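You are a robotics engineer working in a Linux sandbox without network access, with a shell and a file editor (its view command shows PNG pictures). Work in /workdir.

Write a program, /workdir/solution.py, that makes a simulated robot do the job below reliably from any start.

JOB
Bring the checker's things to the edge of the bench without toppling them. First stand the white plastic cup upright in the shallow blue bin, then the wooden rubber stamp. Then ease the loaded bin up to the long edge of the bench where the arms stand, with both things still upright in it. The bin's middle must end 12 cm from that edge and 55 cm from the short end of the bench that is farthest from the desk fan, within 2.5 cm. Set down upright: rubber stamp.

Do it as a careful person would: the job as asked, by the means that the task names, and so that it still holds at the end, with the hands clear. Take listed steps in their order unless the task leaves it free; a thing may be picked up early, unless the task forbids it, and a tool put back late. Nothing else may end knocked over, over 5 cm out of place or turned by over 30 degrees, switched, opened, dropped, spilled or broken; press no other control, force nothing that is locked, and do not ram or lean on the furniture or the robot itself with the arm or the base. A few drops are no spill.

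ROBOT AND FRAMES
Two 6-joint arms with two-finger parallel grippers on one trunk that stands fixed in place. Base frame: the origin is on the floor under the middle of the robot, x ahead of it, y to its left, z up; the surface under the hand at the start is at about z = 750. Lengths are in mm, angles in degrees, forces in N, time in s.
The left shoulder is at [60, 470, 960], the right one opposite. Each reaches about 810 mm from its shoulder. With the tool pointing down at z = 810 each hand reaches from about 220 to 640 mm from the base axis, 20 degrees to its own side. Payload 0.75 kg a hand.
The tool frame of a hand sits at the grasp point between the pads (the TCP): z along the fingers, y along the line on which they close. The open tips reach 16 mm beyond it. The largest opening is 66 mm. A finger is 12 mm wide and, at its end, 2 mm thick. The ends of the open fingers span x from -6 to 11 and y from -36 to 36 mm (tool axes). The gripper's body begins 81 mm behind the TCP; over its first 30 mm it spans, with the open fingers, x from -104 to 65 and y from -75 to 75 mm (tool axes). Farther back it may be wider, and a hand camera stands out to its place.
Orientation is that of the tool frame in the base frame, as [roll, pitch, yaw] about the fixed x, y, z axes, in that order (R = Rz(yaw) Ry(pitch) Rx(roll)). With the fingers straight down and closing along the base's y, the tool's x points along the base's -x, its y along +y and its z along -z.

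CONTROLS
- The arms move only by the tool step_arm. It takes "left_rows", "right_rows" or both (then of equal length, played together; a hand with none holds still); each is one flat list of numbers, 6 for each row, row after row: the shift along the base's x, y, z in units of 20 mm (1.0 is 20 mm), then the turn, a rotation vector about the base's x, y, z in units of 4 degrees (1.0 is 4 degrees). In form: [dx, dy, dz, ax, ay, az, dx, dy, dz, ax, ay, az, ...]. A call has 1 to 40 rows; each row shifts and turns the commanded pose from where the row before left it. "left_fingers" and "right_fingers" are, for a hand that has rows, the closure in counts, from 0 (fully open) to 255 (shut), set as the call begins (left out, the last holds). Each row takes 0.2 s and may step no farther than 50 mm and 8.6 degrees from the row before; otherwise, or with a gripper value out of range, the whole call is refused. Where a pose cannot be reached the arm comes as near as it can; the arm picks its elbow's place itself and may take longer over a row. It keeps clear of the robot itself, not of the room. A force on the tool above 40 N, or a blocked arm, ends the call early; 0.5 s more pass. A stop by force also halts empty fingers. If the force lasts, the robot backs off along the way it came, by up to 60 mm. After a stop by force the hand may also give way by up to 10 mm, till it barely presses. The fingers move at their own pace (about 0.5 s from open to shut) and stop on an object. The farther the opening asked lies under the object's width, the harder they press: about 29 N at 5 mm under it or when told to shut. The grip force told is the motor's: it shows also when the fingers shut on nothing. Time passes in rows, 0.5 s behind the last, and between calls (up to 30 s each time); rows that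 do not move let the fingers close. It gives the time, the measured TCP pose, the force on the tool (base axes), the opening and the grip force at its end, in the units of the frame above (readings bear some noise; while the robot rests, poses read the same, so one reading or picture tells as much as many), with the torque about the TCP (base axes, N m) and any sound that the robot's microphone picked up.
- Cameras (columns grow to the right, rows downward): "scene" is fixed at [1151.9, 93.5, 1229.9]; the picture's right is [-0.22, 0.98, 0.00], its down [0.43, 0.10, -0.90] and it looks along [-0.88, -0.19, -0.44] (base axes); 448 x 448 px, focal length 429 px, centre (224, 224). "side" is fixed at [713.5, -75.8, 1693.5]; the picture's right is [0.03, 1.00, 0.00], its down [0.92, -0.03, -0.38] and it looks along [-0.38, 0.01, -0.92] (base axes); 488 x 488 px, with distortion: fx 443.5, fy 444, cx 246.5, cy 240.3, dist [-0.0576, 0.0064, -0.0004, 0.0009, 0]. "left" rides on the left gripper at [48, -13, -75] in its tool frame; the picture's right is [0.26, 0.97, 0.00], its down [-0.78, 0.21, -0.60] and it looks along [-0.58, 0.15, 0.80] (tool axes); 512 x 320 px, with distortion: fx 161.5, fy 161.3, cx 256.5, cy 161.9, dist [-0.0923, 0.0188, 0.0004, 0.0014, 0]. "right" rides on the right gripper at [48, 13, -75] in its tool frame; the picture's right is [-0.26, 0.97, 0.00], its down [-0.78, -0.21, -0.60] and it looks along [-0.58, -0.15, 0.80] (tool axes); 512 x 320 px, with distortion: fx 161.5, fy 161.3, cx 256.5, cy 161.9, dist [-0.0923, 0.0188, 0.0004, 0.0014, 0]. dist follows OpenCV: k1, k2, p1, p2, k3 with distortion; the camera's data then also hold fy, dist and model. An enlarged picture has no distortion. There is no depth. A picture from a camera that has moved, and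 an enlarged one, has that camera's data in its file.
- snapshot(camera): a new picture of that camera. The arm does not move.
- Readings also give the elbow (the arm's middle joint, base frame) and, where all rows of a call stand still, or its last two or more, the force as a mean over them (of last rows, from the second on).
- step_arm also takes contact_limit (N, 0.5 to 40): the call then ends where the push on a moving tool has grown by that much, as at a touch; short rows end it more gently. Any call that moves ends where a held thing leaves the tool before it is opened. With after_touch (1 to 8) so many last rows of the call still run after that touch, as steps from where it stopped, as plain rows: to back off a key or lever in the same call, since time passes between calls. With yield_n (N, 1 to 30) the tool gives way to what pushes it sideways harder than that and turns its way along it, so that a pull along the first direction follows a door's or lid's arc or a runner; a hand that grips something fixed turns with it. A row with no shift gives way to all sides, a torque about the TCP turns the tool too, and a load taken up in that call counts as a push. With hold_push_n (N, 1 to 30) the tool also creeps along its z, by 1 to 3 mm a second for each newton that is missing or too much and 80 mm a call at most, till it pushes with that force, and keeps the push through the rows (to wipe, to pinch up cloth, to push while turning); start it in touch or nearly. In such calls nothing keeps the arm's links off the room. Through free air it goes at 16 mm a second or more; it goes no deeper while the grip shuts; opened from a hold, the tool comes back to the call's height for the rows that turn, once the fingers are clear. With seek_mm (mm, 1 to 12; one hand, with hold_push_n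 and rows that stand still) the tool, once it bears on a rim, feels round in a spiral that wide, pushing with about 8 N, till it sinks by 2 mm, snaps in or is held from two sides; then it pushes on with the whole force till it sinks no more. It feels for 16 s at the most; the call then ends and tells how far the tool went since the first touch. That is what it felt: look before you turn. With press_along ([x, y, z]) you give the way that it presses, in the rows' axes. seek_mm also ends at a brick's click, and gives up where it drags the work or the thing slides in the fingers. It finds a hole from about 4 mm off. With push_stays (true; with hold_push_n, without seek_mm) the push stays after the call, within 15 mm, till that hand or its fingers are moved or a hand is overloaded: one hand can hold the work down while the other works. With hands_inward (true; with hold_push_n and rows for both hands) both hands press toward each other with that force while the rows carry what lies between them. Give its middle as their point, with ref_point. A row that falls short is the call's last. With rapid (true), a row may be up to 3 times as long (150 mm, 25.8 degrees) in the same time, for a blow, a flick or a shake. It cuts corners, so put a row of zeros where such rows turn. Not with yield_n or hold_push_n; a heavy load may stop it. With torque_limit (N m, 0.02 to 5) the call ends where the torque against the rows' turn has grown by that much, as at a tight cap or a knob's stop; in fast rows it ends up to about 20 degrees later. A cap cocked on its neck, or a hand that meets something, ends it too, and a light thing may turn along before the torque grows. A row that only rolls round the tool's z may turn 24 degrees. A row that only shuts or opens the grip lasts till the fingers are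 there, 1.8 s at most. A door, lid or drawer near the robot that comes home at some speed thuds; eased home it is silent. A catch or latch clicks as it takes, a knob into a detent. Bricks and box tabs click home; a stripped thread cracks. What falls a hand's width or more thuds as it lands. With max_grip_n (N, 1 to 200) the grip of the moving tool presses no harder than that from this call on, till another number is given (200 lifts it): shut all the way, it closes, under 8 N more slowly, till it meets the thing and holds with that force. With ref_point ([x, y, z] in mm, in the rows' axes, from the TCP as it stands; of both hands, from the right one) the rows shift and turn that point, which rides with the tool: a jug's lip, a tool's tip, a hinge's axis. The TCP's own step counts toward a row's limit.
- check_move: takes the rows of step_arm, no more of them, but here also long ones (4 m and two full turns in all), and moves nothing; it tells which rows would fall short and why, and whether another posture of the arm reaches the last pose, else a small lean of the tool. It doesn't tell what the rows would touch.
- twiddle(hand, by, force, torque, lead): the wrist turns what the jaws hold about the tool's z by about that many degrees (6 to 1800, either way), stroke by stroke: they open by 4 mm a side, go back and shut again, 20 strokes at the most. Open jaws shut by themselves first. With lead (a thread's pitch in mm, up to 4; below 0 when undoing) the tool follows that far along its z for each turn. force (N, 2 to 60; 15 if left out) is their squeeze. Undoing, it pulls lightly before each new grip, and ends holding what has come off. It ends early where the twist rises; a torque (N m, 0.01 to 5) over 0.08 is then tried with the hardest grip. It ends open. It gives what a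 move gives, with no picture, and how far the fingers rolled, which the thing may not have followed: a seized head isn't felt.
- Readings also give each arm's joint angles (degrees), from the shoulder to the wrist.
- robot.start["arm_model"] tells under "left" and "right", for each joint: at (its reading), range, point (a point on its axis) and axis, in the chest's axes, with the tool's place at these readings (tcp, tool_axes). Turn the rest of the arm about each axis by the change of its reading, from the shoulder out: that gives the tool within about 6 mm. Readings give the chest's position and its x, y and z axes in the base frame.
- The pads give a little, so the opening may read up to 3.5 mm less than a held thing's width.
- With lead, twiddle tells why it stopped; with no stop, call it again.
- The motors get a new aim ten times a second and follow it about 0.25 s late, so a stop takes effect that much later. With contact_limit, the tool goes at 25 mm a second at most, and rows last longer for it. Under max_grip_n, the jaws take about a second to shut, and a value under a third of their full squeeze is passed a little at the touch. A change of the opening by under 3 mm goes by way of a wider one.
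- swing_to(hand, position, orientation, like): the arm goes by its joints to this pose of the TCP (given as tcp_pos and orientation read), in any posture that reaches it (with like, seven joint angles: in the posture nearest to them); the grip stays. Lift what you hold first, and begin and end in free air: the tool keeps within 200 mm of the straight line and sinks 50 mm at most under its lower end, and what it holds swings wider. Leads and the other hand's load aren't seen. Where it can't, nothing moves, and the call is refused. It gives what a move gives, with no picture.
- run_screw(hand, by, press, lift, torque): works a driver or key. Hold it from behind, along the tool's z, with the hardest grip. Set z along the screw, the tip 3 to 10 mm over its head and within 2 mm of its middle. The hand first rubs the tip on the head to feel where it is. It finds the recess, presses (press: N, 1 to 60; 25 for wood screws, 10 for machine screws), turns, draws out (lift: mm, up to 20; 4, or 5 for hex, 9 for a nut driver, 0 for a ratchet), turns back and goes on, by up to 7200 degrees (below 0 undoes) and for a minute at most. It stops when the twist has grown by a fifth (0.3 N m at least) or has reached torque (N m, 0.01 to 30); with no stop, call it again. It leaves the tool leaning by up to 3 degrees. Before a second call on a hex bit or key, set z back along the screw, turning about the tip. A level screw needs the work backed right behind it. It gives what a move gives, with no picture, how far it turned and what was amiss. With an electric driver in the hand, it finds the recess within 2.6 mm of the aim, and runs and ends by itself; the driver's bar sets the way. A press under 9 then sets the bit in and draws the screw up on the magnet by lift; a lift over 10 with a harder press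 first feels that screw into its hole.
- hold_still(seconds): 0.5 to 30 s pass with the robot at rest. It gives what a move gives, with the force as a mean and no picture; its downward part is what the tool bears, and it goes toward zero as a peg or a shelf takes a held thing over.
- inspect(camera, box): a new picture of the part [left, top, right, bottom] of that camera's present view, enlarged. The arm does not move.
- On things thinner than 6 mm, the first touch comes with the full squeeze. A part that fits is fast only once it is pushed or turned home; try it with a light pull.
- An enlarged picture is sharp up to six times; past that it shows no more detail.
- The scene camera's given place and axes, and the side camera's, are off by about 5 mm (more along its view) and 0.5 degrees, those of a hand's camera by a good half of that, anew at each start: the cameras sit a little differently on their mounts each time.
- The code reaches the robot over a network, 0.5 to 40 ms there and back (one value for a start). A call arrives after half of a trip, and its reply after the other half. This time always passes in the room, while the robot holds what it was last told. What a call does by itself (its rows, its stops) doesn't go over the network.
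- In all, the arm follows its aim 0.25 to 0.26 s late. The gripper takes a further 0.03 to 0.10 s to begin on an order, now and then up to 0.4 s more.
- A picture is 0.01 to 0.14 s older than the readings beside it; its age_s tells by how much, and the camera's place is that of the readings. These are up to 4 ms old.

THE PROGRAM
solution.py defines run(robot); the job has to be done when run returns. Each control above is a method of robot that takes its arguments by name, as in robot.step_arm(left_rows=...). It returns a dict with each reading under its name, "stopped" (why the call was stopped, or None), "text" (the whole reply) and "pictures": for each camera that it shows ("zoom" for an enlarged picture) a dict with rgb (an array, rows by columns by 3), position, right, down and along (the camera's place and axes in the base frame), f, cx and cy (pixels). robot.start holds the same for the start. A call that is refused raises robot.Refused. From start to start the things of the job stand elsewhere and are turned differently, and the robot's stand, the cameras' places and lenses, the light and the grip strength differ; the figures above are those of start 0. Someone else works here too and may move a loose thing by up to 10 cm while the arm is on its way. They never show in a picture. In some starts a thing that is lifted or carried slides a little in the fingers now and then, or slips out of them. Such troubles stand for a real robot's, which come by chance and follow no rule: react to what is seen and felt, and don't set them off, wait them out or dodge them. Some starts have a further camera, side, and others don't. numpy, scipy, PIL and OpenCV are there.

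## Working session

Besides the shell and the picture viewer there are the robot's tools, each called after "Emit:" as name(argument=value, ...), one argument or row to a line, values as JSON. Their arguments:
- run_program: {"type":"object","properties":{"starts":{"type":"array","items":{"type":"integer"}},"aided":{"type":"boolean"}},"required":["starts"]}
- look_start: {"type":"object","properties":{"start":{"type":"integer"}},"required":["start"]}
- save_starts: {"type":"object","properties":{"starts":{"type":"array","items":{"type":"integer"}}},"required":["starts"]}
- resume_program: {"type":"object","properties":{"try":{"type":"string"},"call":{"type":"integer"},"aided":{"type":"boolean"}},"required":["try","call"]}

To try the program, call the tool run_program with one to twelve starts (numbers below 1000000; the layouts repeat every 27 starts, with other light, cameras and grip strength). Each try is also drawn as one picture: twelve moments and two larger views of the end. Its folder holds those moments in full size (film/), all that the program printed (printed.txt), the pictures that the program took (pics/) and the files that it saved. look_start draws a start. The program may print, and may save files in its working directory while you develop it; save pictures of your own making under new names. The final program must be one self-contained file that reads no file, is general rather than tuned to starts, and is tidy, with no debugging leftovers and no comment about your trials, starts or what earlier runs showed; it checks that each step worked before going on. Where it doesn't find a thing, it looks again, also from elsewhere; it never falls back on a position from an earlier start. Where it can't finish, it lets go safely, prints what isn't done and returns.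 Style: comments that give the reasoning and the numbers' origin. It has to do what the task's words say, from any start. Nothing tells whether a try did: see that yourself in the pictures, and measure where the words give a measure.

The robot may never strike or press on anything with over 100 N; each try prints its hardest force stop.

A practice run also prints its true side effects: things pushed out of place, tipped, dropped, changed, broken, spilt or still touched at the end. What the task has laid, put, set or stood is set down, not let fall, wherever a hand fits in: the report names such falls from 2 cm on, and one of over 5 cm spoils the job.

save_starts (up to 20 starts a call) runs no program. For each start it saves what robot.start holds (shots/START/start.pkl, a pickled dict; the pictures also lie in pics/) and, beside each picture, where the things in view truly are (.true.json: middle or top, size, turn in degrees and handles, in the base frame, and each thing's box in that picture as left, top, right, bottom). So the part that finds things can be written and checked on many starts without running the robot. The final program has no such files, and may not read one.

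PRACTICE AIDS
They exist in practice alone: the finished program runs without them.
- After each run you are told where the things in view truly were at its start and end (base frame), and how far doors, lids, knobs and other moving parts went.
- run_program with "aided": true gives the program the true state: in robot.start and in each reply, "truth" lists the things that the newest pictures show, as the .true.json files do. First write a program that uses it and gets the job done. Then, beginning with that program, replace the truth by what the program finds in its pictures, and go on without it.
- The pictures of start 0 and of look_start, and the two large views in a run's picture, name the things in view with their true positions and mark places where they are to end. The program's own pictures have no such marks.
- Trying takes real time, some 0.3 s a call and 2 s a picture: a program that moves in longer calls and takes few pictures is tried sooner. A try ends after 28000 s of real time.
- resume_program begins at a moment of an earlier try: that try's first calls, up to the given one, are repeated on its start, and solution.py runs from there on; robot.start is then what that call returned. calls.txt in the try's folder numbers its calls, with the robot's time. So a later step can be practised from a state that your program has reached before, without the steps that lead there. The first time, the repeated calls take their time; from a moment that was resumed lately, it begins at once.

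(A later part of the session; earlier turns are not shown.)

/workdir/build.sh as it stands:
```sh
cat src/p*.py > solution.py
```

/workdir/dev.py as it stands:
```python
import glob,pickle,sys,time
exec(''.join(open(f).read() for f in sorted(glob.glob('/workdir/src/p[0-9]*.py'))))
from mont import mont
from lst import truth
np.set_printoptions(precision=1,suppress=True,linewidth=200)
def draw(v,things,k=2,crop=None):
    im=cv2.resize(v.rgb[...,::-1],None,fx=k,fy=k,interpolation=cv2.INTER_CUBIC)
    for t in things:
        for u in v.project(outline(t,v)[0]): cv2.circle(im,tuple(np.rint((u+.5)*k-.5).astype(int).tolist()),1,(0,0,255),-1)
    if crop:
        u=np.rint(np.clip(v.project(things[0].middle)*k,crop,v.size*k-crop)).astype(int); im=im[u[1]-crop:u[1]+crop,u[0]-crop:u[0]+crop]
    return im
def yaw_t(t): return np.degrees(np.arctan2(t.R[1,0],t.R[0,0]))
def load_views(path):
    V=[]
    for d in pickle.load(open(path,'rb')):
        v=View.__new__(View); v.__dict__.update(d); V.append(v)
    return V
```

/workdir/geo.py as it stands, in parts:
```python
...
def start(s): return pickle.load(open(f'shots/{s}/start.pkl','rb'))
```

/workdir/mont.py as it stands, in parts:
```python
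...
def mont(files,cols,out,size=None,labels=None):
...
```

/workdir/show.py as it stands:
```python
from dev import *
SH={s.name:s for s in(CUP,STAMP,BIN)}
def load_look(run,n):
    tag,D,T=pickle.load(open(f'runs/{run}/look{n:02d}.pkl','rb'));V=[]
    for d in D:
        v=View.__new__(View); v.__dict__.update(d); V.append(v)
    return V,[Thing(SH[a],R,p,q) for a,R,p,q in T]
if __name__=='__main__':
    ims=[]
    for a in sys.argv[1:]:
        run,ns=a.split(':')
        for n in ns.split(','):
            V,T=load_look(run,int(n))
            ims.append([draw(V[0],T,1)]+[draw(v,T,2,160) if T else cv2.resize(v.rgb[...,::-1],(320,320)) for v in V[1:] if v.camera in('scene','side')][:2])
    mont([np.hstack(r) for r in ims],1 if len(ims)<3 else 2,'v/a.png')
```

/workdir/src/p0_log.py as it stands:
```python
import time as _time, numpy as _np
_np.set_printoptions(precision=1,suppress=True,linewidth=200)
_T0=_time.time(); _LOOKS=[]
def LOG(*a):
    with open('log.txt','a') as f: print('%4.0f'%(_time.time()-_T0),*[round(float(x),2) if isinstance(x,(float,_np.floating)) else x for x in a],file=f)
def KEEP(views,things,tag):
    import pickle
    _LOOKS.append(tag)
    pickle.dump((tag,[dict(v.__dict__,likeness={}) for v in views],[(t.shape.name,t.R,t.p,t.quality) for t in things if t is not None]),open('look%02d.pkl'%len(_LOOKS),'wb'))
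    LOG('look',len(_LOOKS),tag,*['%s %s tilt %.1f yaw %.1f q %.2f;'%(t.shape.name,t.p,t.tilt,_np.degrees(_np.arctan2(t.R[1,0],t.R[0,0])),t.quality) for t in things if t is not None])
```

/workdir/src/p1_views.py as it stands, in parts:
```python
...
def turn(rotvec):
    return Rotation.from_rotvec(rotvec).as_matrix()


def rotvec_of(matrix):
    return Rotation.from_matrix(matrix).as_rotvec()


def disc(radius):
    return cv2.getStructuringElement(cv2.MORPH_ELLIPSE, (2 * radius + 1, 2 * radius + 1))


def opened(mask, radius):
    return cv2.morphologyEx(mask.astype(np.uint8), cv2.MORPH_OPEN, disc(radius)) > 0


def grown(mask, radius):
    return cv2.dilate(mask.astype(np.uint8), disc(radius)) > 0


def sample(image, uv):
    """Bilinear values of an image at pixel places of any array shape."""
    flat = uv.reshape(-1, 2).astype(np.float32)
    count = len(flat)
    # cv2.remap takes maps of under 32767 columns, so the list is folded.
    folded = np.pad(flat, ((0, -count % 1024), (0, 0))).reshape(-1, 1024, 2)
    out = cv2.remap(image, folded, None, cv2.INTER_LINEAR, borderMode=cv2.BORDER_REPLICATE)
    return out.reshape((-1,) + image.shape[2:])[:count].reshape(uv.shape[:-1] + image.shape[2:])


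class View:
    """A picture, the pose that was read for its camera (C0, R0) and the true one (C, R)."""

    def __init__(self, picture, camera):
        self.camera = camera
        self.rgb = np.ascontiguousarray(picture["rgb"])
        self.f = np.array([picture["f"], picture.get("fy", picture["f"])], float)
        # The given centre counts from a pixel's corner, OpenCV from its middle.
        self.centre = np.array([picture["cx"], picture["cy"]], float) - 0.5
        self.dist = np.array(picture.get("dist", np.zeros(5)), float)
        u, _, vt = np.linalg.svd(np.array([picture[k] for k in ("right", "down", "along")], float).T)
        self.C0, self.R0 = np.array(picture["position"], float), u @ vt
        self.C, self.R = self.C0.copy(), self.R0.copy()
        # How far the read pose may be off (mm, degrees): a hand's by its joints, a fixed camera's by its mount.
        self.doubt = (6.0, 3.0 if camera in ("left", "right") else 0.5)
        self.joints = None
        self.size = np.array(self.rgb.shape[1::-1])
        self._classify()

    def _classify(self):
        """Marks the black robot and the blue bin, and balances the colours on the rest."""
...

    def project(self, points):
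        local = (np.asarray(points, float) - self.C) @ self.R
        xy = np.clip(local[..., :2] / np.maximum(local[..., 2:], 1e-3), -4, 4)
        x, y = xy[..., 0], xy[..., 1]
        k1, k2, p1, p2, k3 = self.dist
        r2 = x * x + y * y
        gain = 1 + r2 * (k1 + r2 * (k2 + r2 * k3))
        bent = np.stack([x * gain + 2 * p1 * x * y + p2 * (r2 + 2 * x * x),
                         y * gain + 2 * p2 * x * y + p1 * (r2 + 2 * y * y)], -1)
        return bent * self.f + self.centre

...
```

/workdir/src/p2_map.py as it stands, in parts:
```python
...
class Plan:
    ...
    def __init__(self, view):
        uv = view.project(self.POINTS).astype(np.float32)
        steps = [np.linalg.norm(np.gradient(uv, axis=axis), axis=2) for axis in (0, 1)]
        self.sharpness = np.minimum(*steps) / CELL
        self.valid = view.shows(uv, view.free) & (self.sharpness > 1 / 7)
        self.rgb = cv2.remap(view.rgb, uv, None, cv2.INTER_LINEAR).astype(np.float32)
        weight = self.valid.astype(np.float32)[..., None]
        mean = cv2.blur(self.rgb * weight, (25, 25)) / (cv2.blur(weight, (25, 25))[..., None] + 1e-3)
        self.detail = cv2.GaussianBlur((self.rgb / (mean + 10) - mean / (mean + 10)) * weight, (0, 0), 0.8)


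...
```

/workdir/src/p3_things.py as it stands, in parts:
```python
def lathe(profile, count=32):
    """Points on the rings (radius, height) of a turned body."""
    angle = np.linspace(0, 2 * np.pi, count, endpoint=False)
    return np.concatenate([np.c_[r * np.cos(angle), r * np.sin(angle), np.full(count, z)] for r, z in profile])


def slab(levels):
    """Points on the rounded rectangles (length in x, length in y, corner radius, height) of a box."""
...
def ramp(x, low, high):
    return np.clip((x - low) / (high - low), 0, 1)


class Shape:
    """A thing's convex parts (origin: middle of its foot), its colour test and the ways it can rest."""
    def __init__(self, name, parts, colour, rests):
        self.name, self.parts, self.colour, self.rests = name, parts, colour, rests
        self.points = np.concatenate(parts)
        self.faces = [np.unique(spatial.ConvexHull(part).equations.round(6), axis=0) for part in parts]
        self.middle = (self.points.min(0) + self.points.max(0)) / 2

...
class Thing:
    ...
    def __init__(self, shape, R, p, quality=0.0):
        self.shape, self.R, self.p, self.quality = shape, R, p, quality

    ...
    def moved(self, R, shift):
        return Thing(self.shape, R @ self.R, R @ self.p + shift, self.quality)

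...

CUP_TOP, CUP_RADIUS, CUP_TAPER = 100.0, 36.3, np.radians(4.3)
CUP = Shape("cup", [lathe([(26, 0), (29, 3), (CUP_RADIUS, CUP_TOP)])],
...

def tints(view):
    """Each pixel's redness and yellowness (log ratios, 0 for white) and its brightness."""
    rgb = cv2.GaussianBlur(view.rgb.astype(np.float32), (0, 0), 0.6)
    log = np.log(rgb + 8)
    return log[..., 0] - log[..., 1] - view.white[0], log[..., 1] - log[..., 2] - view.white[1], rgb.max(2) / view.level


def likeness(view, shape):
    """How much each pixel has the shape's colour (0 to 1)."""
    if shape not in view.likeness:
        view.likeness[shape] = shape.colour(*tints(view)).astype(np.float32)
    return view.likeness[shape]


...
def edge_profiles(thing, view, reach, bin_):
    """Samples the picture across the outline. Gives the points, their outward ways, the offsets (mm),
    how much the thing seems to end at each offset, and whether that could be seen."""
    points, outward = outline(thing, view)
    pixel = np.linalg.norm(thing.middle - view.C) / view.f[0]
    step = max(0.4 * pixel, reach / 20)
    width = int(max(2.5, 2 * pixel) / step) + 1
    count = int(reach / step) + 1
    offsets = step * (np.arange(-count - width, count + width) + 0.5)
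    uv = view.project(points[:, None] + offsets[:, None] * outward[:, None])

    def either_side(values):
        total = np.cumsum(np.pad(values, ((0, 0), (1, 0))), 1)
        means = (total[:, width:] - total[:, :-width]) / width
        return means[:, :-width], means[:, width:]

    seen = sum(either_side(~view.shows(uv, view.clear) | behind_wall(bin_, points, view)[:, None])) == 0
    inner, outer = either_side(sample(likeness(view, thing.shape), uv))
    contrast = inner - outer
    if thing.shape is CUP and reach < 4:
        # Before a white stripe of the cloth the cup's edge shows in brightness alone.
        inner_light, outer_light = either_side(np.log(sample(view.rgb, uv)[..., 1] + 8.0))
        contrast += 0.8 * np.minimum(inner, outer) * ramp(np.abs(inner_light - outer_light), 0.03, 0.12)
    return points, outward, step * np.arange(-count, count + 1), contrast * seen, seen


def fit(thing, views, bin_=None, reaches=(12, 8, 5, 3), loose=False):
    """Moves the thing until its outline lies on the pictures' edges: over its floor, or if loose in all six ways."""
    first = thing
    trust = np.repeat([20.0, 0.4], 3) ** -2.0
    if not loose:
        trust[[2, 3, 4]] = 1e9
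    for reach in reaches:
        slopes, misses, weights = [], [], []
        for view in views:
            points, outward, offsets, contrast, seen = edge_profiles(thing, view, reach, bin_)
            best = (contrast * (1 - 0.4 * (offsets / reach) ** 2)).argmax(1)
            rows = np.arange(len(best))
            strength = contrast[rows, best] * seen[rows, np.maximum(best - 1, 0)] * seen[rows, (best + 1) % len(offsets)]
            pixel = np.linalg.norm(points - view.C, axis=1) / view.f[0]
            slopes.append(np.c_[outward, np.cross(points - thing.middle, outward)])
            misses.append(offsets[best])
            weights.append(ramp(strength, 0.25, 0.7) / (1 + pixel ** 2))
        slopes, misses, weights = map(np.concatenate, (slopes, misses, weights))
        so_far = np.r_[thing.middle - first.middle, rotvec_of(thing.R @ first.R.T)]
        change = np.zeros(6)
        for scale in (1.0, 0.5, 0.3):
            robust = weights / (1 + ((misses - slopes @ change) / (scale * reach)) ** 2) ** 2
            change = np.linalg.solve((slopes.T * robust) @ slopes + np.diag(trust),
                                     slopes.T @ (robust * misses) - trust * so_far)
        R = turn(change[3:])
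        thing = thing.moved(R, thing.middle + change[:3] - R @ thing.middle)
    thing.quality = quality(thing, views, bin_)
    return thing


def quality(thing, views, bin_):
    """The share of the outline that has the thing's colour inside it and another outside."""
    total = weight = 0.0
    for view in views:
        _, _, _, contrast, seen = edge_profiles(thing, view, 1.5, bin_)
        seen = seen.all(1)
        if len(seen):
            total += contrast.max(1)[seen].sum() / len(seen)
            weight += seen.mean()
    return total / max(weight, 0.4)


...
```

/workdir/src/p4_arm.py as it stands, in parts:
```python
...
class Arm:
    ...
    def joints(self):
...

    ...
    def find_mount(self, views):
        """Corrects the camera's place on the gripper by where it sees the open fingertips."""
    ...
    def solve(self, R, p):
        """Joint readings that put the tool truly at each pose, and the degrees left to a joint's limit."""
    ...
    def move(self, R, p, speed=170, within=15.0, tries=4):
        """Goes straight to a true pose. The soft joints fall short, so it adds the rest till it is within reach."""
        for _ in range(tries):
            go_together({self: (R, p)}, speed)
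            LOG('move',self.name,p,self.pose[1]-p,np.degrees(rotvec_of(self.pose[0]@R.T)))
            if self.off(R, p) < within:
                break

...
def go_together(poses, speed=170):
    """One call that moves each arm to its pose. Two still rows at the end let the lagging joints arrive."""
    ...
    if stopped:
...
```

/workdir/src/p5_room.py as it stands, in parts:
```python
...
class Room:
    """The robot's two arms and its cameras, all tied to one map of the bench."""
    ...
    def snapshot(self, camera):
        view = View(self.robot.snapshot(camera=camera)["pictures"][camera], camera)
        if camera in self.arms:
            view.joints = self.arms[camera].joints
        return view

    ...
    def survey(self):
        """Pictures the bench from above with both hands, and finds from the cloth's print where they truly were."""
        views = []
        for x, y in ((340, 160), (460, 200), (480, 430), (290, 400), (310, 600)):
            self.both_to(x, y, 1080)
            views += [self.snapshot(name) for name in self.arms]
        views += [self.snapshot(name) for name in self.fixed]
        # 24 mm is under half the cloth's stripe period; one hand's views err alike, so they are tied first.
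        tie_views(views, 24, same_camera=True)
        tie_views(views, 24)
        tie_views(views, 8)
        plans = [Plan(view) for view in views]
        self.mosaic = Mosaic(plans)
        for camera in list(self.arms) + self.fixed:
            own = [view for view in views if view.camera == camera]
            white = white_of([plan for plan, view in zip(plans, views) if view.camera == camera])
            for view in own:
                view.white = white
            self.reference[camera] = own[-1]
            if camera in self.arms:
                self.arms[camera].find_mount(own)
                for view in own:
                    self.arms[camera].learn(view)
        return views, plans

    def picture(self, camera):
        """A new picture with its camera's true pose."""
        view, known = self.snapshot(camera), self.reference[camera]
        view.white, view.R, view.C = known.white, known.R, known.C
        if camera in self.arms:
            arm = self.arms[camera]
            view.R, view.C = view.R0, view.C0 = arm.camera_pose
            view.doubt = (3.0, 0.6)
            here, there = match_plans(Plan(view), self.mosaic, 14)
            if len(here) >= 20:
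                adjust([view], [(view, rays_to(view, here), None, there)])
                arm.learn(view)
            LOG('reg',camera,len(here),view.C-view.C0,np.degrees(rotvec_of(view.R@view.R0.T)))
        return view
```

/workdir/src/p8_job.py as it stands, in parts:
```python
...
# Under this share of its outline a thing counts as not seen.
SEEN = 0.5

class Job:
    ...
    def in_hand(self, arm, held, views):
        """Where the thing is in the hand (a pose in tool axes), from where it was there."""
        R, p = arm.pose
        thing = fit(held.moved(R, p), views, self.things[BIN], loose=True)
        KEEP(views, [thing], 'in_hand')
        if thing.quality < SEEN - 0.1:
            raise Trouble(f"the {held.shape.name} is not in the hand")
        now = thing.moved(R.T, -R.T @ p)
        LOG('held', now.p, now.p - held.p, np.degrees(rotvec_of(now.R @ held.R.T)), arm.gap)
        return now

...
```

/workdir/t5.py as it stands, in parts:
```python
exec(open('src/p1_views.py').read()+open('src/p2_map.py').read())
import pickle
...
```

```bash
cd /workdir && python3 - <<'E'
s=open('src/p1_views.py').read()
s=s.replace("def __init__(self, picture, camera):","def __init__(self, picture, camera, white=(0.0, 0.0)):")
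a=s.index("        self._classify()");b=s.index("    def project")
s=s[:a]+'''        self.level = np.percentile(self.rgb.max(2), 85) + 1.0
        self.balance(white)

    def balance(self, white):
        """Takes the camera's colour cast out, and marks the black robot and the blue bin."""
        rgb = cv2.GaussianBlur(self.rgb.astype(np.float32), (0, 0), 0.6)
        log = np.log(rgb + 8)
        # Redness and yellowness are log ratios of the channels, 0 for white; light is 1 for the lit cloth.
        red, yellow = log[..., 0] - log[..., 1] - white[0], log[..., 1] - log[..., 2] - white[1]
        light = rgb.max(2) / self.level
        self.white, self.tints, self.likeness = white, (red, yellow, light), {}
        blue = opened((red + yellow < -0.9) & (light > 0.25), 2)
        dark = opened((light < 0.36) & (red + yellow < 0.28), 3) & ~blue
        self.clear = ~grown(dark, 1)
        self.cloth = ~grown(dark | opened(blue, 7), 2)
        self.by_bin = ~grown(~grown(opened(blue, 4), 25), 27)

'''+s[b:]
open('src/p1_views.py','w').write(s)
s=open('src/p2_map.py').read()
s=s.replace("view.free","view.cloth")
open('src/p2_map.py','w').write(s)
s=open('src/p6_bench.py').read()
s=s.replace("tints(view)","view.tints")
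open('src/p6_bench.py','w').write(s)
s=open('src/p5_room.py').read()
s=s.replace('''        view = View(self.robot.snapshot(camera=camera)["pictures"][camera], camera)
''','''        white = self.reference[camera].white if camera in self.reference else (0.0, 0.0)
        view = View(self.robot.snapshot(camera=camera)["pictures"][camera], camera, white)
''').replace("view.white = white","view.balance(white)").replace("view.white, view.R, view.C = known.white, known.R, known.C","view.R, view.C = known.R, known.C")
open('src/p5_room.py','w').write(s)
s=open('src/p3_things.py').read()
a=s.index('def tints(');b=s.index('def likeness(')
s=s[:a]+s[b:]
s=s.replace("shape.colour(*tints(view))","shape.colour(*view.tints, view.by_bin)")
a=s.index('CUP_TOP, CUP_RADIUS');b=s.index('def likeness(')
s=s[:a]+'''def cup_colour(red, yellow, light, by_bin):
    """White, or tinted up to half as blue as the bin by the light that the bin throws back."""
    tint = np.clip(-red - yellow, 0, 0.75)
    return (ramp(np.abs(red + 0.35 * tint) / (1 + 2 * tint), 0.075, 0.035) * ramp(light, 0.22, 0.34)
            * ramp(np.abs(yellow + 0.65 * tint) / (1 + 2 * tint), 0.14, 0.08))


def stamp_colour(red, yellow, light, by_bin):
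    """Yellower than the pink cloth. In the bin's blue light its shaded sides turn dark grey."""
    shaded = np.maximum(ramp(red + yellow, 0.0, 0.2), ramp(red + yellow, -0.9, -0.5) * ramp(light, 0.5, 0.4))
    return np.maximum(ramp(yellow, 0.09, 0.21) * ramp(red, 0.06, 0.14), by_bin * shaded)


def bin_colour(red, yellow, light, by_bin):
    return ramp(red + yellow, -0.5, -1.1) * ramp(light, 0.05, 0.1)


CUP_TOP, CUP_RADIUS, CUP_TAPER = 100.0, 36.3, np.radians(4.3)
CUP = Shape("cup", [lathe([(26, 0), (29, 3), (CUP_RADIUS, CUP_TOP)])], cup_colour,
            [((0, 0, 0), 1), ((85.7, 0, 0), 12), ((180, 0, 0), 1)])
KNOB_HEIGHT = 61.0
STAMP = Shape("stamp", [slab([(58, 30, 2, 0), (58, 30, 2, 17)]), lathe([(9, 17), (7, 32)], 16),
                        lathe([(7, 32), (10.5, 44), (15, 56), (15, 65), (11.5, 72), (6, 76)], 24)], stamp_colour,
              [((0, 0, 0), -6), ((90, 0, 0), 16), ((0, 106, 0), 16)])
BIN_SIZE, BIN_TOP, BIN_LIP, BIN_FLOOR = np.array([210.0, 303.0]), 78.0, 14.0, 4.0
BIN = Shape("bin", [slab([(*BIN_SIZE, 18, 63), (*BIN_SIZE, 18, 76), (*BIN_SIZE - 4, 16, BIN_TOP)]),
                    slab([(182, 275, 14, 0), (192, 285, 14, 63)])], bin_colour, [((0, 0, 0), -12)])


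'''+s[b:]
a=s.index('def fit(');b=s.index('def quality(')
s=s[:a]+'''def fit(thing, views, bin_=None, reaches=(12, 8, 5, 3), give=None):
    """Moves the thing until its outline lies on the pictures' edges, which are sought nearer and nearer.

    The columns of give are the motions (shift of the middle, turn) by which it may well be off;
    by default it slides and turns on its floor."""
    first = thing
    if give is None:
        give = np.diag([20.0, 20.0, 0, 0, 0, 0.4])
    amounts = np.zeros(give.shape[1])
    for reach in reaches:
        slopes, misses, weights = [], [], []
        for view in views:
            points, outward, offsets, contrast, seen = edge_profiles(thing, view, reach, bin_)
            best = (contrast * (1 - 0.4 * (offsets / reach) ** 2)).argmax(1)
            rows = np.arange(len(best))
            strength = contrast[rows, best] * seen[rows, np.maximum(best - 1, 0)] * seen[rows, (best + 1) % len(offsets)]
            pixel = np.linalg.norm(points - view.C, axis=1) / view.f[0]
            slopes.append(np.c_[outward, np.cross(points - thing.middle, outward)] @ give)
            misses.append(offsets[best])
            # Neighbouring points err alike, so each counts as a fifth of a measurement of 1 mm and a pixel.
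            weights.append(0.2 * ramp(strength, 0.25, 0.7) / (1 + pixel ** 2))
        slopes, misses, weights = map(np.concatenate, (slopes, misses, weights))
        change = np.zeros_like(amounts)
        for scale in (1.0, 0.5, 0.3):
            robust = weights / (1 + ((misses - slopes @ change) / (scale * reach)) ** 2) ** 2
            change = np.linalg.solve((slopes.T * robust) @ slopes + np.eye(len(amounts)), slopes.T @ (robust * misses) - amounts)
        amounts += change
        shift, twist = (give @ amounts).reshape(2, 3)
        thing = first.moved(turn(twist), first.middle + shift - turn(twist) @ first.middle)
    thing.quality = quality(thing, views, bin_)
    return thing


'''+s[b:]
open('src/p3_things.py','w').write(s)
s=open('show.py').read()
s=s.replace("v.__dict__.update(d); V","v.__dict__.update(d); v.balance(v.white); V")
open('show.py','w').write(s)
s=open('src/p0_log.py').read()
s=s.replace("dict(v.__dict__,likeness={})","{k:x for k,x in v.__dict__.items() if k not in('likeness','tints','clear','cloth','by_bin')}")
open('src/p0_log.py','w').write(s)
E
cat > t14.py <<'E'
from show import *
def slip(thing,R,p):
    # motions about TCP
    cols=[np.r_[R[:,k]*s,0,0,0] for k,s in enumerate((4,1,5))]
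    for ax,s in ((R[:,0],1.0),(R[:,1],6),(thing.R[:,2],4)):
        w=ax*np.radians(s); cols.append(np.r_[np.cross(w,thing.middle-p),w])
    return np.array(cols).T
ims=[]
for run,seqs in (('007_start0',[(3,(4,6))]),('007_start1',[(5,(6,8,9,10)),(13,(14,16,17,18)),(21,(22,24,25))])):
    class Rb: start=pickle.load(open(f'shots/{run[9:]}/start.pkl','rb'))
    room=Room(Rb); b=load_look(run,1)[1][0]
    def tool(v):
        a=room.arms[v.camera]; R=v.R@a.mount_R.T; return R,v.C-R@a.mount_p
    for n0,ns in seqs:
        V,T=load_look(run,n0); room.arms[V[0].camera].find_mount([v for v in load_look(run,1)[0] if v.camera==V[0].camera]) if n0!=21 else 0
        t=fit(T[0],V,b); R,p=tool(V[0]); held=t.moved(R.T,-R.T@p); print(t.shape.name,held.p,round(t.quality,2))
        for n in ns:
            V,_=load_look(run,n); R,p=tool(V[0]); g=held.moved(R,p); out=[]
            for W in (V,V[:1]):
                t=fit(g,W,b,reaches=(8,5,3,3),give=slip(g,R,p)); h=t.moved(R.T,-R.T@p)
                out+=[h.p-held.p,np.degrees(rotvec_of(h.R@held.R.T)),round(float(t.quality),2),round(float(quality(g,W,b)),2),'|']
            print('  ',n,*out)
            if n in(6,10,14,25): ims+=[draw(V[0],[t],1),cv2.cvtColor((likeness(V[0],t.shape)*(0.3+.7*V[0].clear)*255).astype(np.uint8),cv2.COLOR_GRAY2BGR)]
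mont([i[:260,60:460] for i in ims],4,'v/a.png')
E
python3 t14.py
```

```text
cup [ 31.3 -28.8  85.7] 0.82
   4 [-0.3  1.4  0.4] [-0.3 -1.2  0.6] 0.8 0.79 | [-0.4  1.2  0.6] [-0.3 -1.3  0.6] 0.88 0.89 |
   6 [0.2 1.9 0.1] [-0.6 -1.   0.6] 0.88 0.87 | [ 0.2  1.8 -0.4] [-0.5 -1.   0.7] 0.95 0.94 |
cup [ 0.5 27.3 90. ] 0.79
   6 [ 0.6 -0.2 -0.7] [ 0.1 -0.8 -0.7] 0.82 0.82 | [ 1.2  0.3 -7.8] [-0.2 -0.2 -0.5] 0.89 0.88 |
   8 [ 1.3 -0.4 -0.6] [ 0.1 -0.3 -0.8] 0.9 0.9 | [ 1.4 -0.3 -0.7] [ 0.1 -0.2 -0.8] 0.97 0.97 |
   9 [ 1.8 -0.3 -0.6] [ 0.1 -0.1 -1. ] 0.96 0.95 | [ 1.8 -0.4 -0.7] [ 0.1 -0.1 -0.8] 0.97 0.97 |
   10 [ 1.8 -0.3 -0.7] [ 0.1 -0.2 -0.9] 0.96 0.95 | [ 1.8 -0.3 -0.7] [ 0.1 -0.1 -0.9] 0.97 0.97 |
stamp [18.7  1.1 53.4] 0.67
   14 [-0.7  0.2  2.3] [ 0.3 -1.7  1.3] 0.62 0.64 | [-0.7  0.3  2.4] [ 0.3 -1.6  1.3] 0.71 0.68 |
   16 [-0.3  0.1  2.4] [-0.1 -1.7  0. ] 0.57 0.54 | [-0.4  0.2  3.6] [-0.2 -1.3  0.1] 0.78 0.64 |
   17 [ 0.1 -0.1  2.5] [ 0.1 -1.8  0.2] 0.6 0.59 | [0.2 0.1 3.7] [-0.1 -0.7 -0. ] 0.78 0.63 |
   18 [ 0.1 -0.   2.9] [ 0.1 -1.3  0.5] 0.6 0.59 | [0.1 0.1 3.7] [ 0.  -0.7  0.4] 0.77 0.64 |
stamp [20.3  1.  52.2] 0.74
   22 [-1.8 -1.   1.8] [ 0.3 -1.9 -0.3] 0.68 0.73 | [-1.8 -1.   1.7] [ 0.2 -2.1 -0.3] 0.74 0.79 |
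   24 [-3.2 -0.9  2.8] [ 0.2 -1.9 -0.4] 0.57 0.54 | [-3.3 -0.8  2.8] [ 0.2 -2.5 -0.6] 0.67 0.57 |
   25 [3.6 0.1 1.6] [0.3 2.8 0.8] 0.73 0.63 | [3.6 0.  1.6] [0.3 2.8 0.8] 0.73 0.6 |
```

View /workdir/v/a.png

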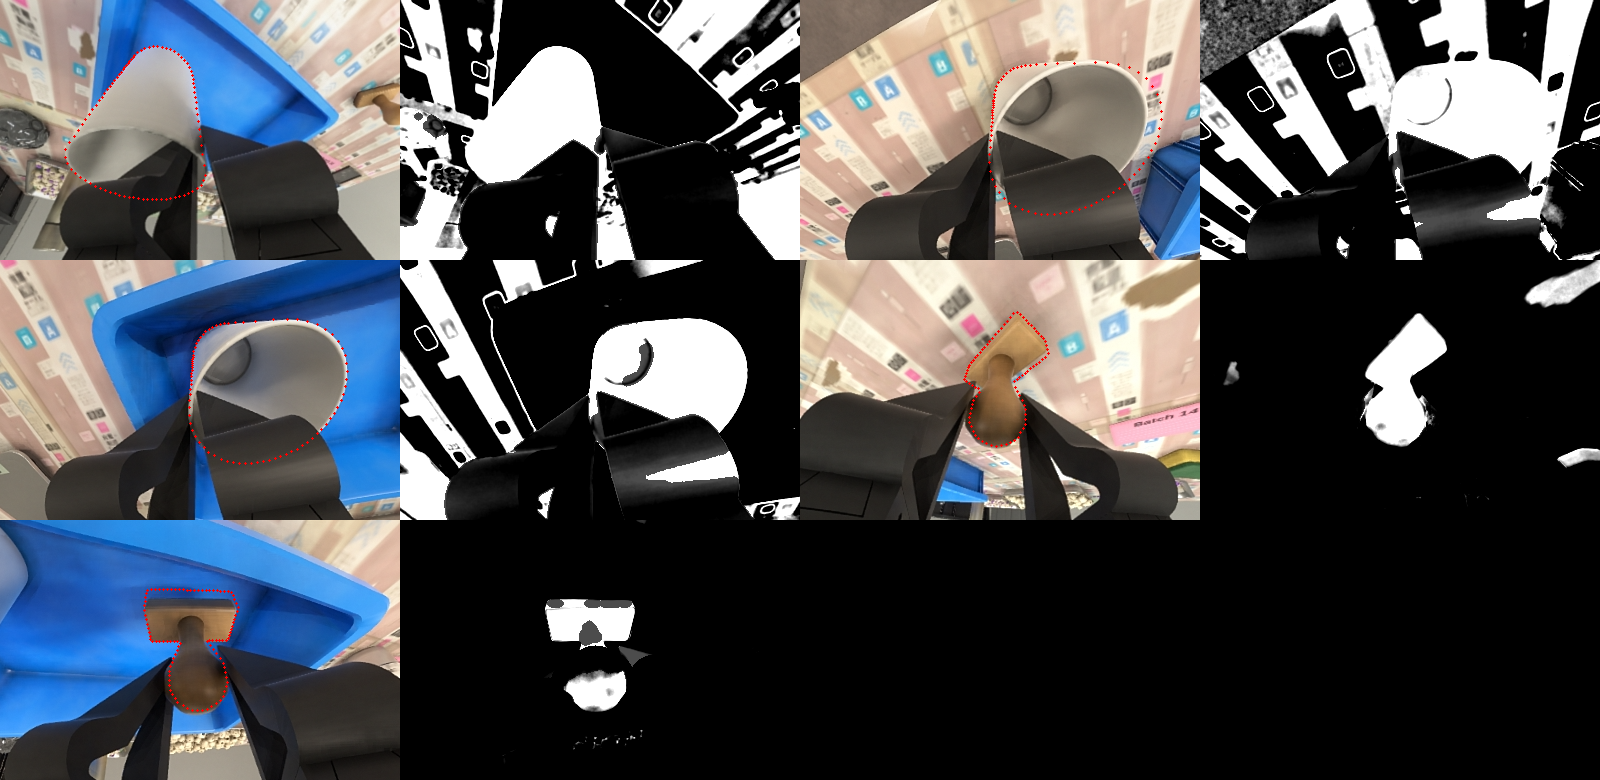

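```bash
cd /workdir && python3 - <<'E'
s=open('src/p1_views.py').read()
s=s.replace('''        dark = opened((light < 0.36) & (red + yellow < 0.28), 3) & ~blue
''','''        # The robot is big; small dark patches are print or shade.
        dark = large(opened((light < 0.36) & (red + yellow < 0.28), 3) & ~blue, 900)
''').replace('''        self.by_bin = ~grown(~grown(opened(blue, 4), 25), 27)
''','''        self.by_bin = np.zeros(light.shape, np.uint8)
        for patch in cv2.findContours(grown(large(blue, 900), 20).astype(np.uint8), cv2.RETR_EXTERNAL, cv2.CHAIN_APPROX_SIMPLE)[0]:
            cv2.fillConvexPoly(self.by_bin, cv2.convexHull(patch), 1)
        self.by_bin = cv2.erode(self.by_bin, disc(23))
''').replace('''def sample(''','''def large(mask, pixels):
    """The mask's patches of at least that size."""
    _, labels, stats, _ = cv2.connectedComponentsWithStats(mask.astype(np.uint8))
    return mask & (stats[:, cv2.CC_STAT_AREA] >= pixels)[labels]


def sample(''')
open('src/p1_views.py','w').write(s)
s=open('src/p3_things.py').read()
s=s.replace("CUP and reach < 4","CUP and reach <= 8")
open('src/p3_things.py','w').write(s)
s=open('src/p4_arm.py').read()
s=s.replace("""            go_together({self: (R, p)}, speed)
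""","""            q0=self.joints; q1=self.solve(R,p)[0][0]
            go_together({self: (R, p)}, speed)
            open('joints.txt','a').write(' '.join(map(str,[self.side,*np.degrees(np.r_[q0,q1,self.joints]).round(2)]))+'\\n')
""")
open('src/p4_arm.py','w').write(s)
s=open('src/p8_job.py').read()
s=s.replace("thing = fit(held.moved(R, p), views, self.things[BIN], loose=True)","""thing = held.moved(R, p)
        # Between flat pads it can slide along them and swing about the closing line, and hardly any other way.
        shifts = [np.r_[axis, 0, 0, 0] for axis in (R * [4, 1, 5]).T]
        twists = np.radians([R[:, 0], 6 * R[:, 1], 4 * thing.R[:, 2]])
        give = np.r_[shifts, np.c_[np.cross(twists, thing.middle - p), twists]].T
        thing = fit(thing, views, self.things[BIN], (8, 5, 3, 3), give)""")
s=s.replace("SEEN = 0.5","SEEN = 0.45")
open('src/p8_job.py','w').write(s)
E
python3 t14.py | cut -c1-130; sh build.sh
```

```text
cup [ 31.1 -28.8  85.8] 0.8
   4 [ 0.   1.3 -0.3] [-0.3 -0.8  0.6] 0.79 0.78 | [-0.1  1.2  0.1] [-0.3 -1.   0.6] 0.88 0.87 |
   6 [ 0.4  1.9 -0.1] [-0.6 -0.7  0.6] 0.87 0.87 | [ 0.4  1.7 -0.2] [-0.4 -0.9  0.7] 0.96 0.94 |
cup [ 0.3 27.3 90. ] 0.79
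   6 [ 0.7 -0.4 -0.6] [ 0.1 -0.7 -0.8] 0.8 0.82 | [ 0.4 -0.5 -0.8] [ 0.2 -0.8 -0.7] 0.86 0.88 |
   8 [ 1.5 -0.4 -0.6] [ 0.1 -0.3 -0.9] 0.9 0.9 | [ 1.5 -0.4 -0.6] [ 0.1 -0.3 -0.9] 0.97 0.97 |
   9 [ 2.  -0.3 -0.6] [ 0.1 -0.2 -1. ] 0.96 0.95 | [ 2.  -0.4 -0.7] [ 0.1 -0.1 -1. ] 0.97 0.96 |
   10 [ 1.8 -0.4 -0.6] [ 0.1 -0.3 -1. ] 0.96 0.94 | [ 1.7 -0.4 -0.7] [ 0.1 -0.4 -1. ] 0.97 0.96 |
stamp [18.7  1.1 53.4] 0.67
   14 [-0.7  0.3  2.2] [ 0.3 -1.8  1.3] 0.6 0.64 | [-0.7  0.3  2.4] [ 0.3 -1.6  1.3] 0.71 0.68 |
   16 [-0.5  0.3  1.6] [-0.  -1.3  0.5] 0.52 0.51 | [-0.5  0.3  2.3] [-0.1 -0.9  0.5] 0.73 0.69 |
   17 [ 0.1 -0.1  2.5] [ 0.1 -1.8  0.2] 0.58 0.57 | [0.2 0.1 3.7] [-0.1 -0.7 -0. ] 0.78 0.63 |
   18 [ 0.1 -0.   2.8] [ 0.1 -1.4  0.5] 0.57 0.58 | [0.1 0.1 3.7] [ 0.  -0.7  0.4] 0.77 0.64 |
stamp [20.3  1.  52.2] 0.74
   22 [-1.8 -1.   1.8] [ 0.3 -1.9 -0.3] 0.68 0.73 | [-1.8 -1.   1.7] [ 0.2 -2.1 -0.3] 0.74 0.79 |
   24 [-3.1 -0.9  2.8] [ 0.2 -2.4 -0.5] 0.6 0.58 | [-3.2 -0.9  2.7] [ 0.2 -2.8 -0.6] 0.71 0.64 |
   25 [-2.1 -0.9  2.5] [ 0.1 -1.9 -1. ] 0.66 0.68 | [-2.4 -0.9  2.4] [ 0.2 -2.3 -0.8] 0.69 0.66 |
```

Emit:
run_program(
  starts=[0,6,10,13],
)

```text
start 0: the program ran to its end; ended at 116 s after 111 calls; force stops 0; side effects: stamp is still touched; picture: runs/008_start0/film.png
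truly, at the start (base frame, mm): reject cup middle [475.0, -343.0, 800.0], turned 58.0 degrees; shallow blue bin top [555.0, -13.0, 754.0], turned 180.0 degrees; rubber stamp middle [398.0, 232.0, 788.0], turned 142.0 degrees; shallow bin middle [555.0, -13.0, 789.0], turned 180.0 degrees; bare bench strip top [370.0, -100.0, 750.0], turned 90.0 degrees; dial middle [555.0, 250.0, 798.0], turned to 0.0 degrees (shut 0.0, open 355.0); clockwork timer middle [555.0, 250.0, 767.0], turned -110.0 degrees; batch card middle [570.0, 390.0, 751.0], turned 94.0 degrees; nozzle cap middle [635.0, -365.0, 838.0], turned 65.0 degrees
truly, at the end (base frame, mm): reject cup middle [516.0, -101.0, 804.0], turned 74.0 degrees; shallow blue bin top [555.0, -13.0, 754.0], turned 180.0 degrees; rubber stamp middle [512.0, 56.0, 793.0], turned 153.0 degrees; shallow bin middle [555.0, -13.0, 789.0], turned 180.0 degrees; bare bench strip top [370.0, -100.0, 750.0], turned 90.0 degrees; dial middle [555.0, 250.0, 798.0], turned to 0.0 degrees (shut 0.0, open 355.0); clockwork timer middle [555.0, 250.0, 767.0], turned -110.0 degrees; batch card middle [570.0, 390.0, 751.0], turned 94.0 degrees; plastic flower middle [773.0, 320.0, 752.0], turned 153.0 degrees; plastic flower middle [816.0, 290.0, 752.0], turned 12.0 degrees; plain toy head middle [890.0, 145.0, 794.0], turned -87.0 degrees; plain toy head middle [890.0, 169.0, 793.0], turned 105.0 degrees; plain toy head middle [911.0, 14.0, 797.0], turned 33.0 degrees; plastic flower middle [836.0, 297.0, 752.0], turned -35.0 degrees; plain toy head middle [895.0, 202.0, 788.0], turned 112.0 degrees; plastic flower middle [852.0, 293.0, 752.0], turned -82.0 degrees
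truly, parts that move: dial turns from 0 (shut) to 355 (open) degrees: 0 at the start, 0 to 0 on the way, 0 at the end; bench scale tare button slides from 0 (shut) to 2 (open) mm: -0 at the start, -0 to -0 on the way, -0 at the end
the stamp is not in the hand

start 6: the program ran to its end; ended at 190 s after 171 calls; force stops 0; side effects: none; picture: runs/008_start6/film.png
truly, at the start (base frame, mm): reject cup middle [295.0, -202.0, 800.0], turned 145.0 degrees; shallow blue bin top [534.0, 8.0, 754.0], turned 180.0 degrees; rubber stamp middle [306.0, 191.0, 788.0], turned -140.0 degrees; shallow bin middle [534.0, 8.0, 789.0], turned 180.0 degrees; bare bench strip top [370.0, -50.0, 750.0], turned 90.0 degrees; dial middle [555.0, 300.0, 798.0], turned to 0.0 degrees (shut 0.0, open 355.0); clockwork timer middle [555.0, 300.0, 767.0], turned -110.0 degrees; batch card middle [570.0, 440.0, 751.0], turned 94.0 degrees; nozzle cap middle [635.0, -315.0, 838.0], turned 65.0 degrees; fresh glue bottle middle [635.0, -315.0, 798.0], turned 65.0 degrees
truly, at the end (base frame, mm): reject cup middle [343.0, 91.0, 804.0], turned 137.0 degrees; shallow blue bin top [359.0, 180.0, 754.0], turned 180.0 degrees; rubber stamp middle [316.0, 249.0, 792.0], turned -126.0 degrees; shallow bin middle [359.0, 180.0, 789.0], turned 180.0 degrees; bare bench strip top [370.0, -50.0, 750.0], turned 90.0 degrees; batch card middle [570.0, 440.0, 751.0], turned 94.0 degrees; ink pad middle [595.0, 585.0, 758.0], turned 90.0 degrees; dial middle [555.0, 300.0, 798.0], turned to 0.0 degrees (shut 0.0, open 355.0)
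truly, parts that move: dial turns from 0 (shut) to 355 (open) degrees: 0 at the start, 0 to 0 on the way, 0 at the end; bench scale tare button slides from 0 (shut) to 2 (open) mm: -0 at the start, -0 to -0 on the way, -0 at the end; desk fan vanes turns from 0 (shut) to 180 (open) degrees: 0 at the start, 0 to 0 on the way, 0 at the end
bin [360.  179.7 750. ] goal [361. 176.]

start 10: the program ran to its end; ended at 202 s after 170 calls; force stops 0; side effects: none; picture: runs/008_start10/film.png
truly, at the start (base frame, mm): reject cup middle [296.0, -191.0, 800.0], turned 1.0 degrees; shallow blue bin top [509.0, -31.0, 754.0], turned -180.0 degrees; rubber stamp middle [366.0, 191.0, 788.0], turned 119.0 degrees; shallow bin middle [509.0, -31.0, 789.0], turned -180.0 degrees; bare bench strip top [370.0, -50.0, 750.0], turned 90.0 degrees; nozzle cap middle [635.0, -315.0, 838.0], turned 65.0 degrees; dial middle [555.0, 300.0, 798.0], turned to 0.0 degrees (shut 0.0, open 355.0); fresh glue bottle middle [635.0, -315.0, 798.0], turned 65.0 degrees; clockwork timer middle [555.0, 300.0, 767.0], turned -110.0 degrees; nozzle cap middle [700.0, -370.0, 838.0], turned 115.0 degrees; fresh glue bottle middle [700.0, -370.0, 798.0], turned 115.0 degrees
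truly, at the end (base frame, mm): reject cup middle [342.0, 112.0, 804.0], turned -23.0 degrees; shallow blue bin top [362.0, 177.0, 754.0], turned 180.0 degrees; rubber stamp middle [336.0, 270.0, 792.0], turned 103.0 degrees; shallow bin middle [362.0, 177.0, 789.0], turned 180.0 degrees; bare bench strip top [370.0, -50.0, 750.0], turned 90.0 degrees; bench scale tare button middle [579.0, -595.0, 769.0], slid to -0.0 (shut 0.0, open 2.0); batch card middle [570.0, 440.0, 751.0], turned 94.0 degrees; ink pad middle [595.0, 585.0, 758.0], turned 90.0 degrees; dial middle [555.0, 300.0, 798.0], turned to 0.0 degrees (shut 0.0, open 355.0)
truly, parts that move: dial turns from 0 (shut) to 355 (open) degrees: 0 at the start, 0 to 0 on the way, 0 at the end; bench scale tare button slides from 0 (shut) to 2 (open) mm: -0 at the start, -0 to -0 on the way, -0 at the end; desk fan vanes turns from 0 (shut) to 180 (open) degrees: 0 at the start, 0 to 0 on the way, 0 at the end
bin [365.9 176.9 750. ] goal [364.9 174. ]

start 13: the program ran to its end; ended at 192 s after 170 calls; force stops 0; side effects: none; picture: runs/008_start13/film.png
truly, at the start (base frame, mm): reject cup middle [405.0, -208.0, 800.0], turned -96.0 degrees; shallow blue bin top [554.0, 32.0, 754.0], turned 180.0 degrees; rubber stamp middle [416.0, 374.0, 788.0], turned 44.0 degrees; shallow bin middle [554.0, 32.0, 789.0], turned 180.0 degrees; bare bench strip top [320.0, -50.0, 750.0], turned 90.0 degrees; dial middle [505.0, 300.0, 798.0], turned to 0.0 degrees (shut 0.0, open 355.0); clockwork timer middle [505.0, 300.0, 767.0], turned -110.0 degrees; batch card middle [520.0, 440.0, 751.0], turned 94.0 degrees; nozzle cap middle [585.0, -315.0, 838.0], turned 65.0 degrees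; fresh glue bottle middle [585.0, -315.0, 798.0], turned 65.0 degrees; plastic flower middle [723.0, 370.0, 752.0], turned 153.0 degrees; sponge middle [675.0, 500.0, 766.0]; ink pad middle [545.0, 585.0, 758.0], turned 90.0 degrees; plastic flower middle [766.0, 340.0, 752.0], turned 12.0 degrees; plastic flower middle [786.0, 347.0, 752.0], turned -35.0 degrees; plain toy head middle [808.0, 205.0, 779.0], turned -61.0 degrees
truly, at the end (base frame, mm): reject cup middle [282.0, 82.0, 804.0], turned -95.0 degrees; shallow blue bin top [316.0, 175.0, 754.0], turned -178.0 degrees; rubber stamp middle [273.0, 243.0, 792.0], turned 25.0 degrees; shallow bin middle [316.0, 175.0, 789.0], turned -178.0 degrees; bare bench strip top [320.0, -50.0, 750.0], turned 90.0 degrees; bench scale tare button middle [529.0, -595.0, 769.0], slid to -0.0 (shut 0.0, open 2.0); batch card middle [520.0, 440.0, 751.0], turned 94.0 degrees; ink pad middle [545.0, 585.0, 758.0], turned 90.0 degrees; desk fan vanes middle [611.0, -827.0, 1015.0], turned to 0.0 degrees (shut 0.0, open 180.0); dial middle [505.0, 300.0, 798.0], turned to 0.0 degrees (shut 0.0, open 355.0); clockwork timer middle [505.0, 300.0, 767.0], turned -110.0 degrees; nozzle cap middle [585.0, -315.0, 838.0], turned 65.0 degrees; bench scale middle [615.0, -540.0, 759.0], turned -90.0 degrees
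truly, parts that move: dial turns from 0 (shut) to 355 (open) degrees: 0 at the start, 0 to 0 on the way, 0 at the end; bench scale tare button slides from 0 (shut) to 2 (open) mm: -0 at the start, -0 to -0 on the way, -0 at the end; desk fan vanes turns from 0 (shut) to 180 (open) degrees: 0 at the start, 0 to 0 on the way, 0 at the end
bin [318.7 174.3 750. ] goal [318. 173.]
```

```bash
cd /workdir && grep -E "look|held" runs/008_start0/log.txt | cut -c1-120 | tail -8; awk '/slide/{f=1} f' runs/008_start13/log.txt | grep -vE " reg " | cut -c1-130 | head -48 | awk '/force/{printf " F %s %s %s %s\n",$3,$4,$5,$6;next}{printf "%s%s",$0,(/move/?"":"\n")}' ; cat > t15.py <<'E'
import numpy as np,glob
np.set_printoptions(precision=2,suppress=True,linewidth=200)
for f in sorted(glob.glob('runs/008*/joints.txt')):
    D=np.loadtxt(f)
    for side in(1,-1):
        d=D[D[:,0]==side]; q0,q1,q2=d[:,1:7],d[:,7:13],d[:,13:19]
        out=[]
        for j in range(6):
            mv=q2[:,j]-q0[:,j]; want=q1[:,j]-q0[:,j]; e=(q1-q2)[:,j]
            rev=[k for k in range(1,len(d)) if abs(mv[k-1])>.5 and abs(mv[k])>.5 and mv[k]*mv[k-1]<0]
            same=[k for k in range(1,len(d)) if abs(mv[k-1])>.5 and abs(mv[k])>.5 and mv[k]*mv[k-1]>0]
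            g=lambda K:'%5.2f±%.2f'%((np.mean(e[K]*np.sign(mv[K])),np.std(e[K]*np.sign(mv[K]))) if K else (0,0))
            out.append(g(rev)+' /'+g(same))
        print(side,' | '.join(out))
E
python3 t15.py; n=$(ls runs/008_start0/look*.pkl | wc -l); python3 show.py 008_start0:$((n-2)),$((n-1))
```

```text
 140 held [18.6 -1.7 52.5] [-0.4  0.1  1.8] [ 0.1 -0.6  0.4] 27.5
 149 look 13 look_at bin [554.4 -13.5 750. ] tilt 0.0 yaw 0.2 q 0.55;
 151 look 14 in_hand stamp [517.7  50.  854.5] tilt 1.1 yaw 153.6 q 0.37;
 151 held [18.1 -1.7 55.3] [-0.5 -0.   2.8] [ 0.1 -0.2  0.3] 27.4
 156 look 15 in_hand stamp [512.6  51.8 775. ] tilt 0.7 yaw 154.0 q 0.35;
 156 held [18.2 -1.4 53.4] [ 0.1  0.3 -1.8] [-0.1  0.4 -0.2] 27.4
 163 look 16 in_hand stamp [513.3  54.  751. ] tilt 1.7 yaw 154.9 q 0.28;
 165 look 17 trouble
 184 slide 1.54 left [457.7  31.4 816. ] [-238.6    1.4   -0. ] -90.35 20.0
 188 move left [457.7  31.4 900. ] [ 3.3 -0.  22.6] [-2.1  1.4  0.5] 189 move left [457.7  31.4 900. ] [ 1.3 -1.5  4.1] [-0.6  0.  -0.1] 192 look 18 look_at bin [555.8  30.7 750. ] tilt 0.0 yaw -0.3 q 0.69;
 193 move left [457.8  31.3 846. ] [-0.5  0.   1.8] [ 0.1 -0.5 -0.3] 195 move left [457.8  31.3 816. ] [-1.3 -0.5  0.2] [ 0.2  0.  -0.2] 197 look 19 look_at bin [556.2  30.7 750. ] tilt 0.0 yaw -0.2 q 0.69;
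 199 grip 12.7 33.6 [-1.1 -0.5 -0.2]
 202 move left [417.3  31.  816.8] [ 7.6  3.9 -1.8] [-0.2 -0.8 -0.6] F [17.9, -13.1, 4.9] 12.5
 205 move left [377.6  31.3 816.8] [ 0.6 -0.9 -1.7] [ 0.3  0.1 -0.2] F [15.9, -11.8, 2.5] 12.6
 208 move left [337.8  31.5 816.8] [-1.8 -1.2 -1.5] [-0.  -0.   0.2] F [14.7, -12.1, 1.3] 12.6
 212 move left [298.1  31.8 816.8] [-1.5 -0.4 -2. ] [ 0.2  0.2 -0. ] F [11.7, -12.4, 0.0] 13.0
 215 move left [258.3  32.  816.8] [-1.4  1.1 -1.6] [0.4 0.5 0.1] F [9.6, -12.9, -3.2] 13.0
 218 move left [218.5  32.2 816.8] [ 0.4  1.  -1.9] [0.5 0.3 0.3] 219 move left [218.5  32.2 816.8] [-1.4  0.6 -1.8] [0.4 0.1 0.2] 221 move left [218.5  32.2 816.8] [-1.9  0.5 -1.1] [0.1 0.1 0.1] 223 move left [218.5  32.2 816.8] [-1.8  0.6 -1.4] [-0.   0.1  0.1] F [4.9, -9.9, -6.1] 12.6
 225 look 20 look_at bin [314.9  32.7 750. ] tilt 0.0 yaw 1.3 q 0.65;
 229 move left [216.7  32.8 845.3] [-1.1  0.2 -1.3] [ 0.2  0.2 -0.1] 231 move left [216.7  32.8 900. ] [ 0.3 -2.3 -0.4] [-0.   0.1 -0.1] 233 look 21 all bin [314.   32.7 750. ] tilt 0.0 yaw 1.2 q 0.69; cup [278.3 -58.2 754. ] tilt 0.0 yaw 0.4 q 0.92; stamp [271.1 10
 233 slide 0.39 left [311.1 177.2 816. ] [  4.  140.3   0. ] 1.16 0.0
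 239 move left [311.1 177.2 900. ] [-0.8 -1.4  6.1] [ 2.7 -1.1 -1. ] 240 move left [311.1 177.2 900. ] [ 2.3 -1.2  1.1] [ 0.2 -0.1  0.7] 242 look 22 look_at bin [314.8  33.  750. ] tilt 0.0 yaw 1.2 q 0.69;
 244 move left [311.8 177.5 846. ] [ 0.1 -0.6 12.3] [-1.5 -1.3  0.2] 245 move left [311.8 177.5 846. ] [-3.   2.1 -3.9] [ 0.3  0.5 -0.4] 246 move left [311.8 177.5 846. ] [-1.4  1.2 -2.7] [ 0.2  0.4 -0.2] 247 move left [311.8 177.5 846. ] [ 0.1  0.4 -1.4] [0.1 0.1 0.1] 248 move left [311.8 177.5 816. ] [ 3.4 -3.8  7.6] [-0.8 -0.6  0.2] 250 move left [311.8 177.5 816. ] [ 1.4  0.6 -1. ] [-0.  -0.3  0.1] 252 look 23 look_at bin [314.7  32.9 750. ] tilt 0.0 yaw 1.1 q 0.68;
 254 grip 12.6 33.4 [ 1.4  0.9 -0.9]
 256 move left [314.1 213.3 816.1] [-0.2 -5.1 -1. ] [-0.3  0.  -0.2] F [9.1, -12.8, 4.1] 12.5
 258 move left [315.1 248.4 816.1] [-0.8  0.6 -1.2] [-0.1  0.2 -0.1] F [8.1, -11.5, 1.4] 12.6
 261 move left [316.1 283.4 816.1] [ 0.1  1.6 -1.4] [0.1 0.4 0.1] F [8.7, -10.9, -0.8] 12.6
 264 move left [317.1 318.5 816.1] [-0.6 -0.6 -1.3] [0.3 0.2 0.1] F [9.4, -9.0, -2.0] 12.7
 266 look 24 look_at bin [318.8 174.2 750. ] tilt 0.0 yaw 1.4 q 0.64;
1  0.00±0.00 / 0.00±0.00 |  0.55±0.00 / 0.11±0.38 |  0.00±0.00 / 0.14±0.27 |  0.33±0.08 /-0.36±0.62 |  0.00±0.00 / 0.04±0.59 | -0.91±0.00 / 0.17±0.34
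-1  0.00±0.00 / 0.00±0.00 |  1.61±0.35 / 0.24±0.20 |  1.16±2.10 /-0.43±0.77 |  0.20±0.00 / 0.00±0.00 |  0.04±0.25 /-0.64±1.26 |  0.37±0.00 /-0.39±0.00
1 -0.18±0.00 /-0.10±0.16 |  0.97±0.72 / 0.10±0.57 |  1.14±1.24 /-0.26±0.84 | -0.10±0.48 /-0.64±0.52 | -0.16±0.39 /-0.21±0.82 | -0.56±0.41 /-0.30±0.30
-1  0.48±0.00 /-0.17±0.08 |  1.38±0.58 / 0.08±0.60 |  1.35±1.35 /-0.26±0.80 | -0.05±0.17 /-0.30±0.48 | -0.13±0.57 /-0.43±1.11 | -0.06±0.07 /-0.36±0.46
1  0.00±0.00 /-0.05±0.18 |  0.91±0.60 / 0.23±0.31 |  1.13±0.47 /-0.17±0.78 |  0.27±0.37 /-0.88±1.25 |  0.17±0.25 /-0.30±0.94 |  0.59±0.32 /-0.25±0.54
-1  0.00±0.00 / 0.00±0.00 |  1.89±0.01 / 0.13±0.46 |  1.17±1.89 /-0.32±1.17 | -0.32±0.00 / 0.00±0.00 |  0.24±0.38 /-0.98±2.09 | -0.13±0.26 /-0.12±0.00
1  0.00±0.00 /-0.05±0.16 |  0.97±0.53 / 0.23±0.38 |  0.29±0.28 /-0.33±0.77 | -0.14±0.38 /-0.62±1.40 |  0.28±0.28 /-0.36±0.99 | -0.21±0.58 /-0.32±0.55
-1  0.00±0.00 / 0.00±0.00 |  0.67±0.00 / 0.11±0.38 |  1.41±2.00 /-0.25±0.50 | -0.40±0.36 /-0.23±0.06 | -0.30±0.14 /-0.68±1.45 | -0.51±0.43 / 0.05±0.02
```

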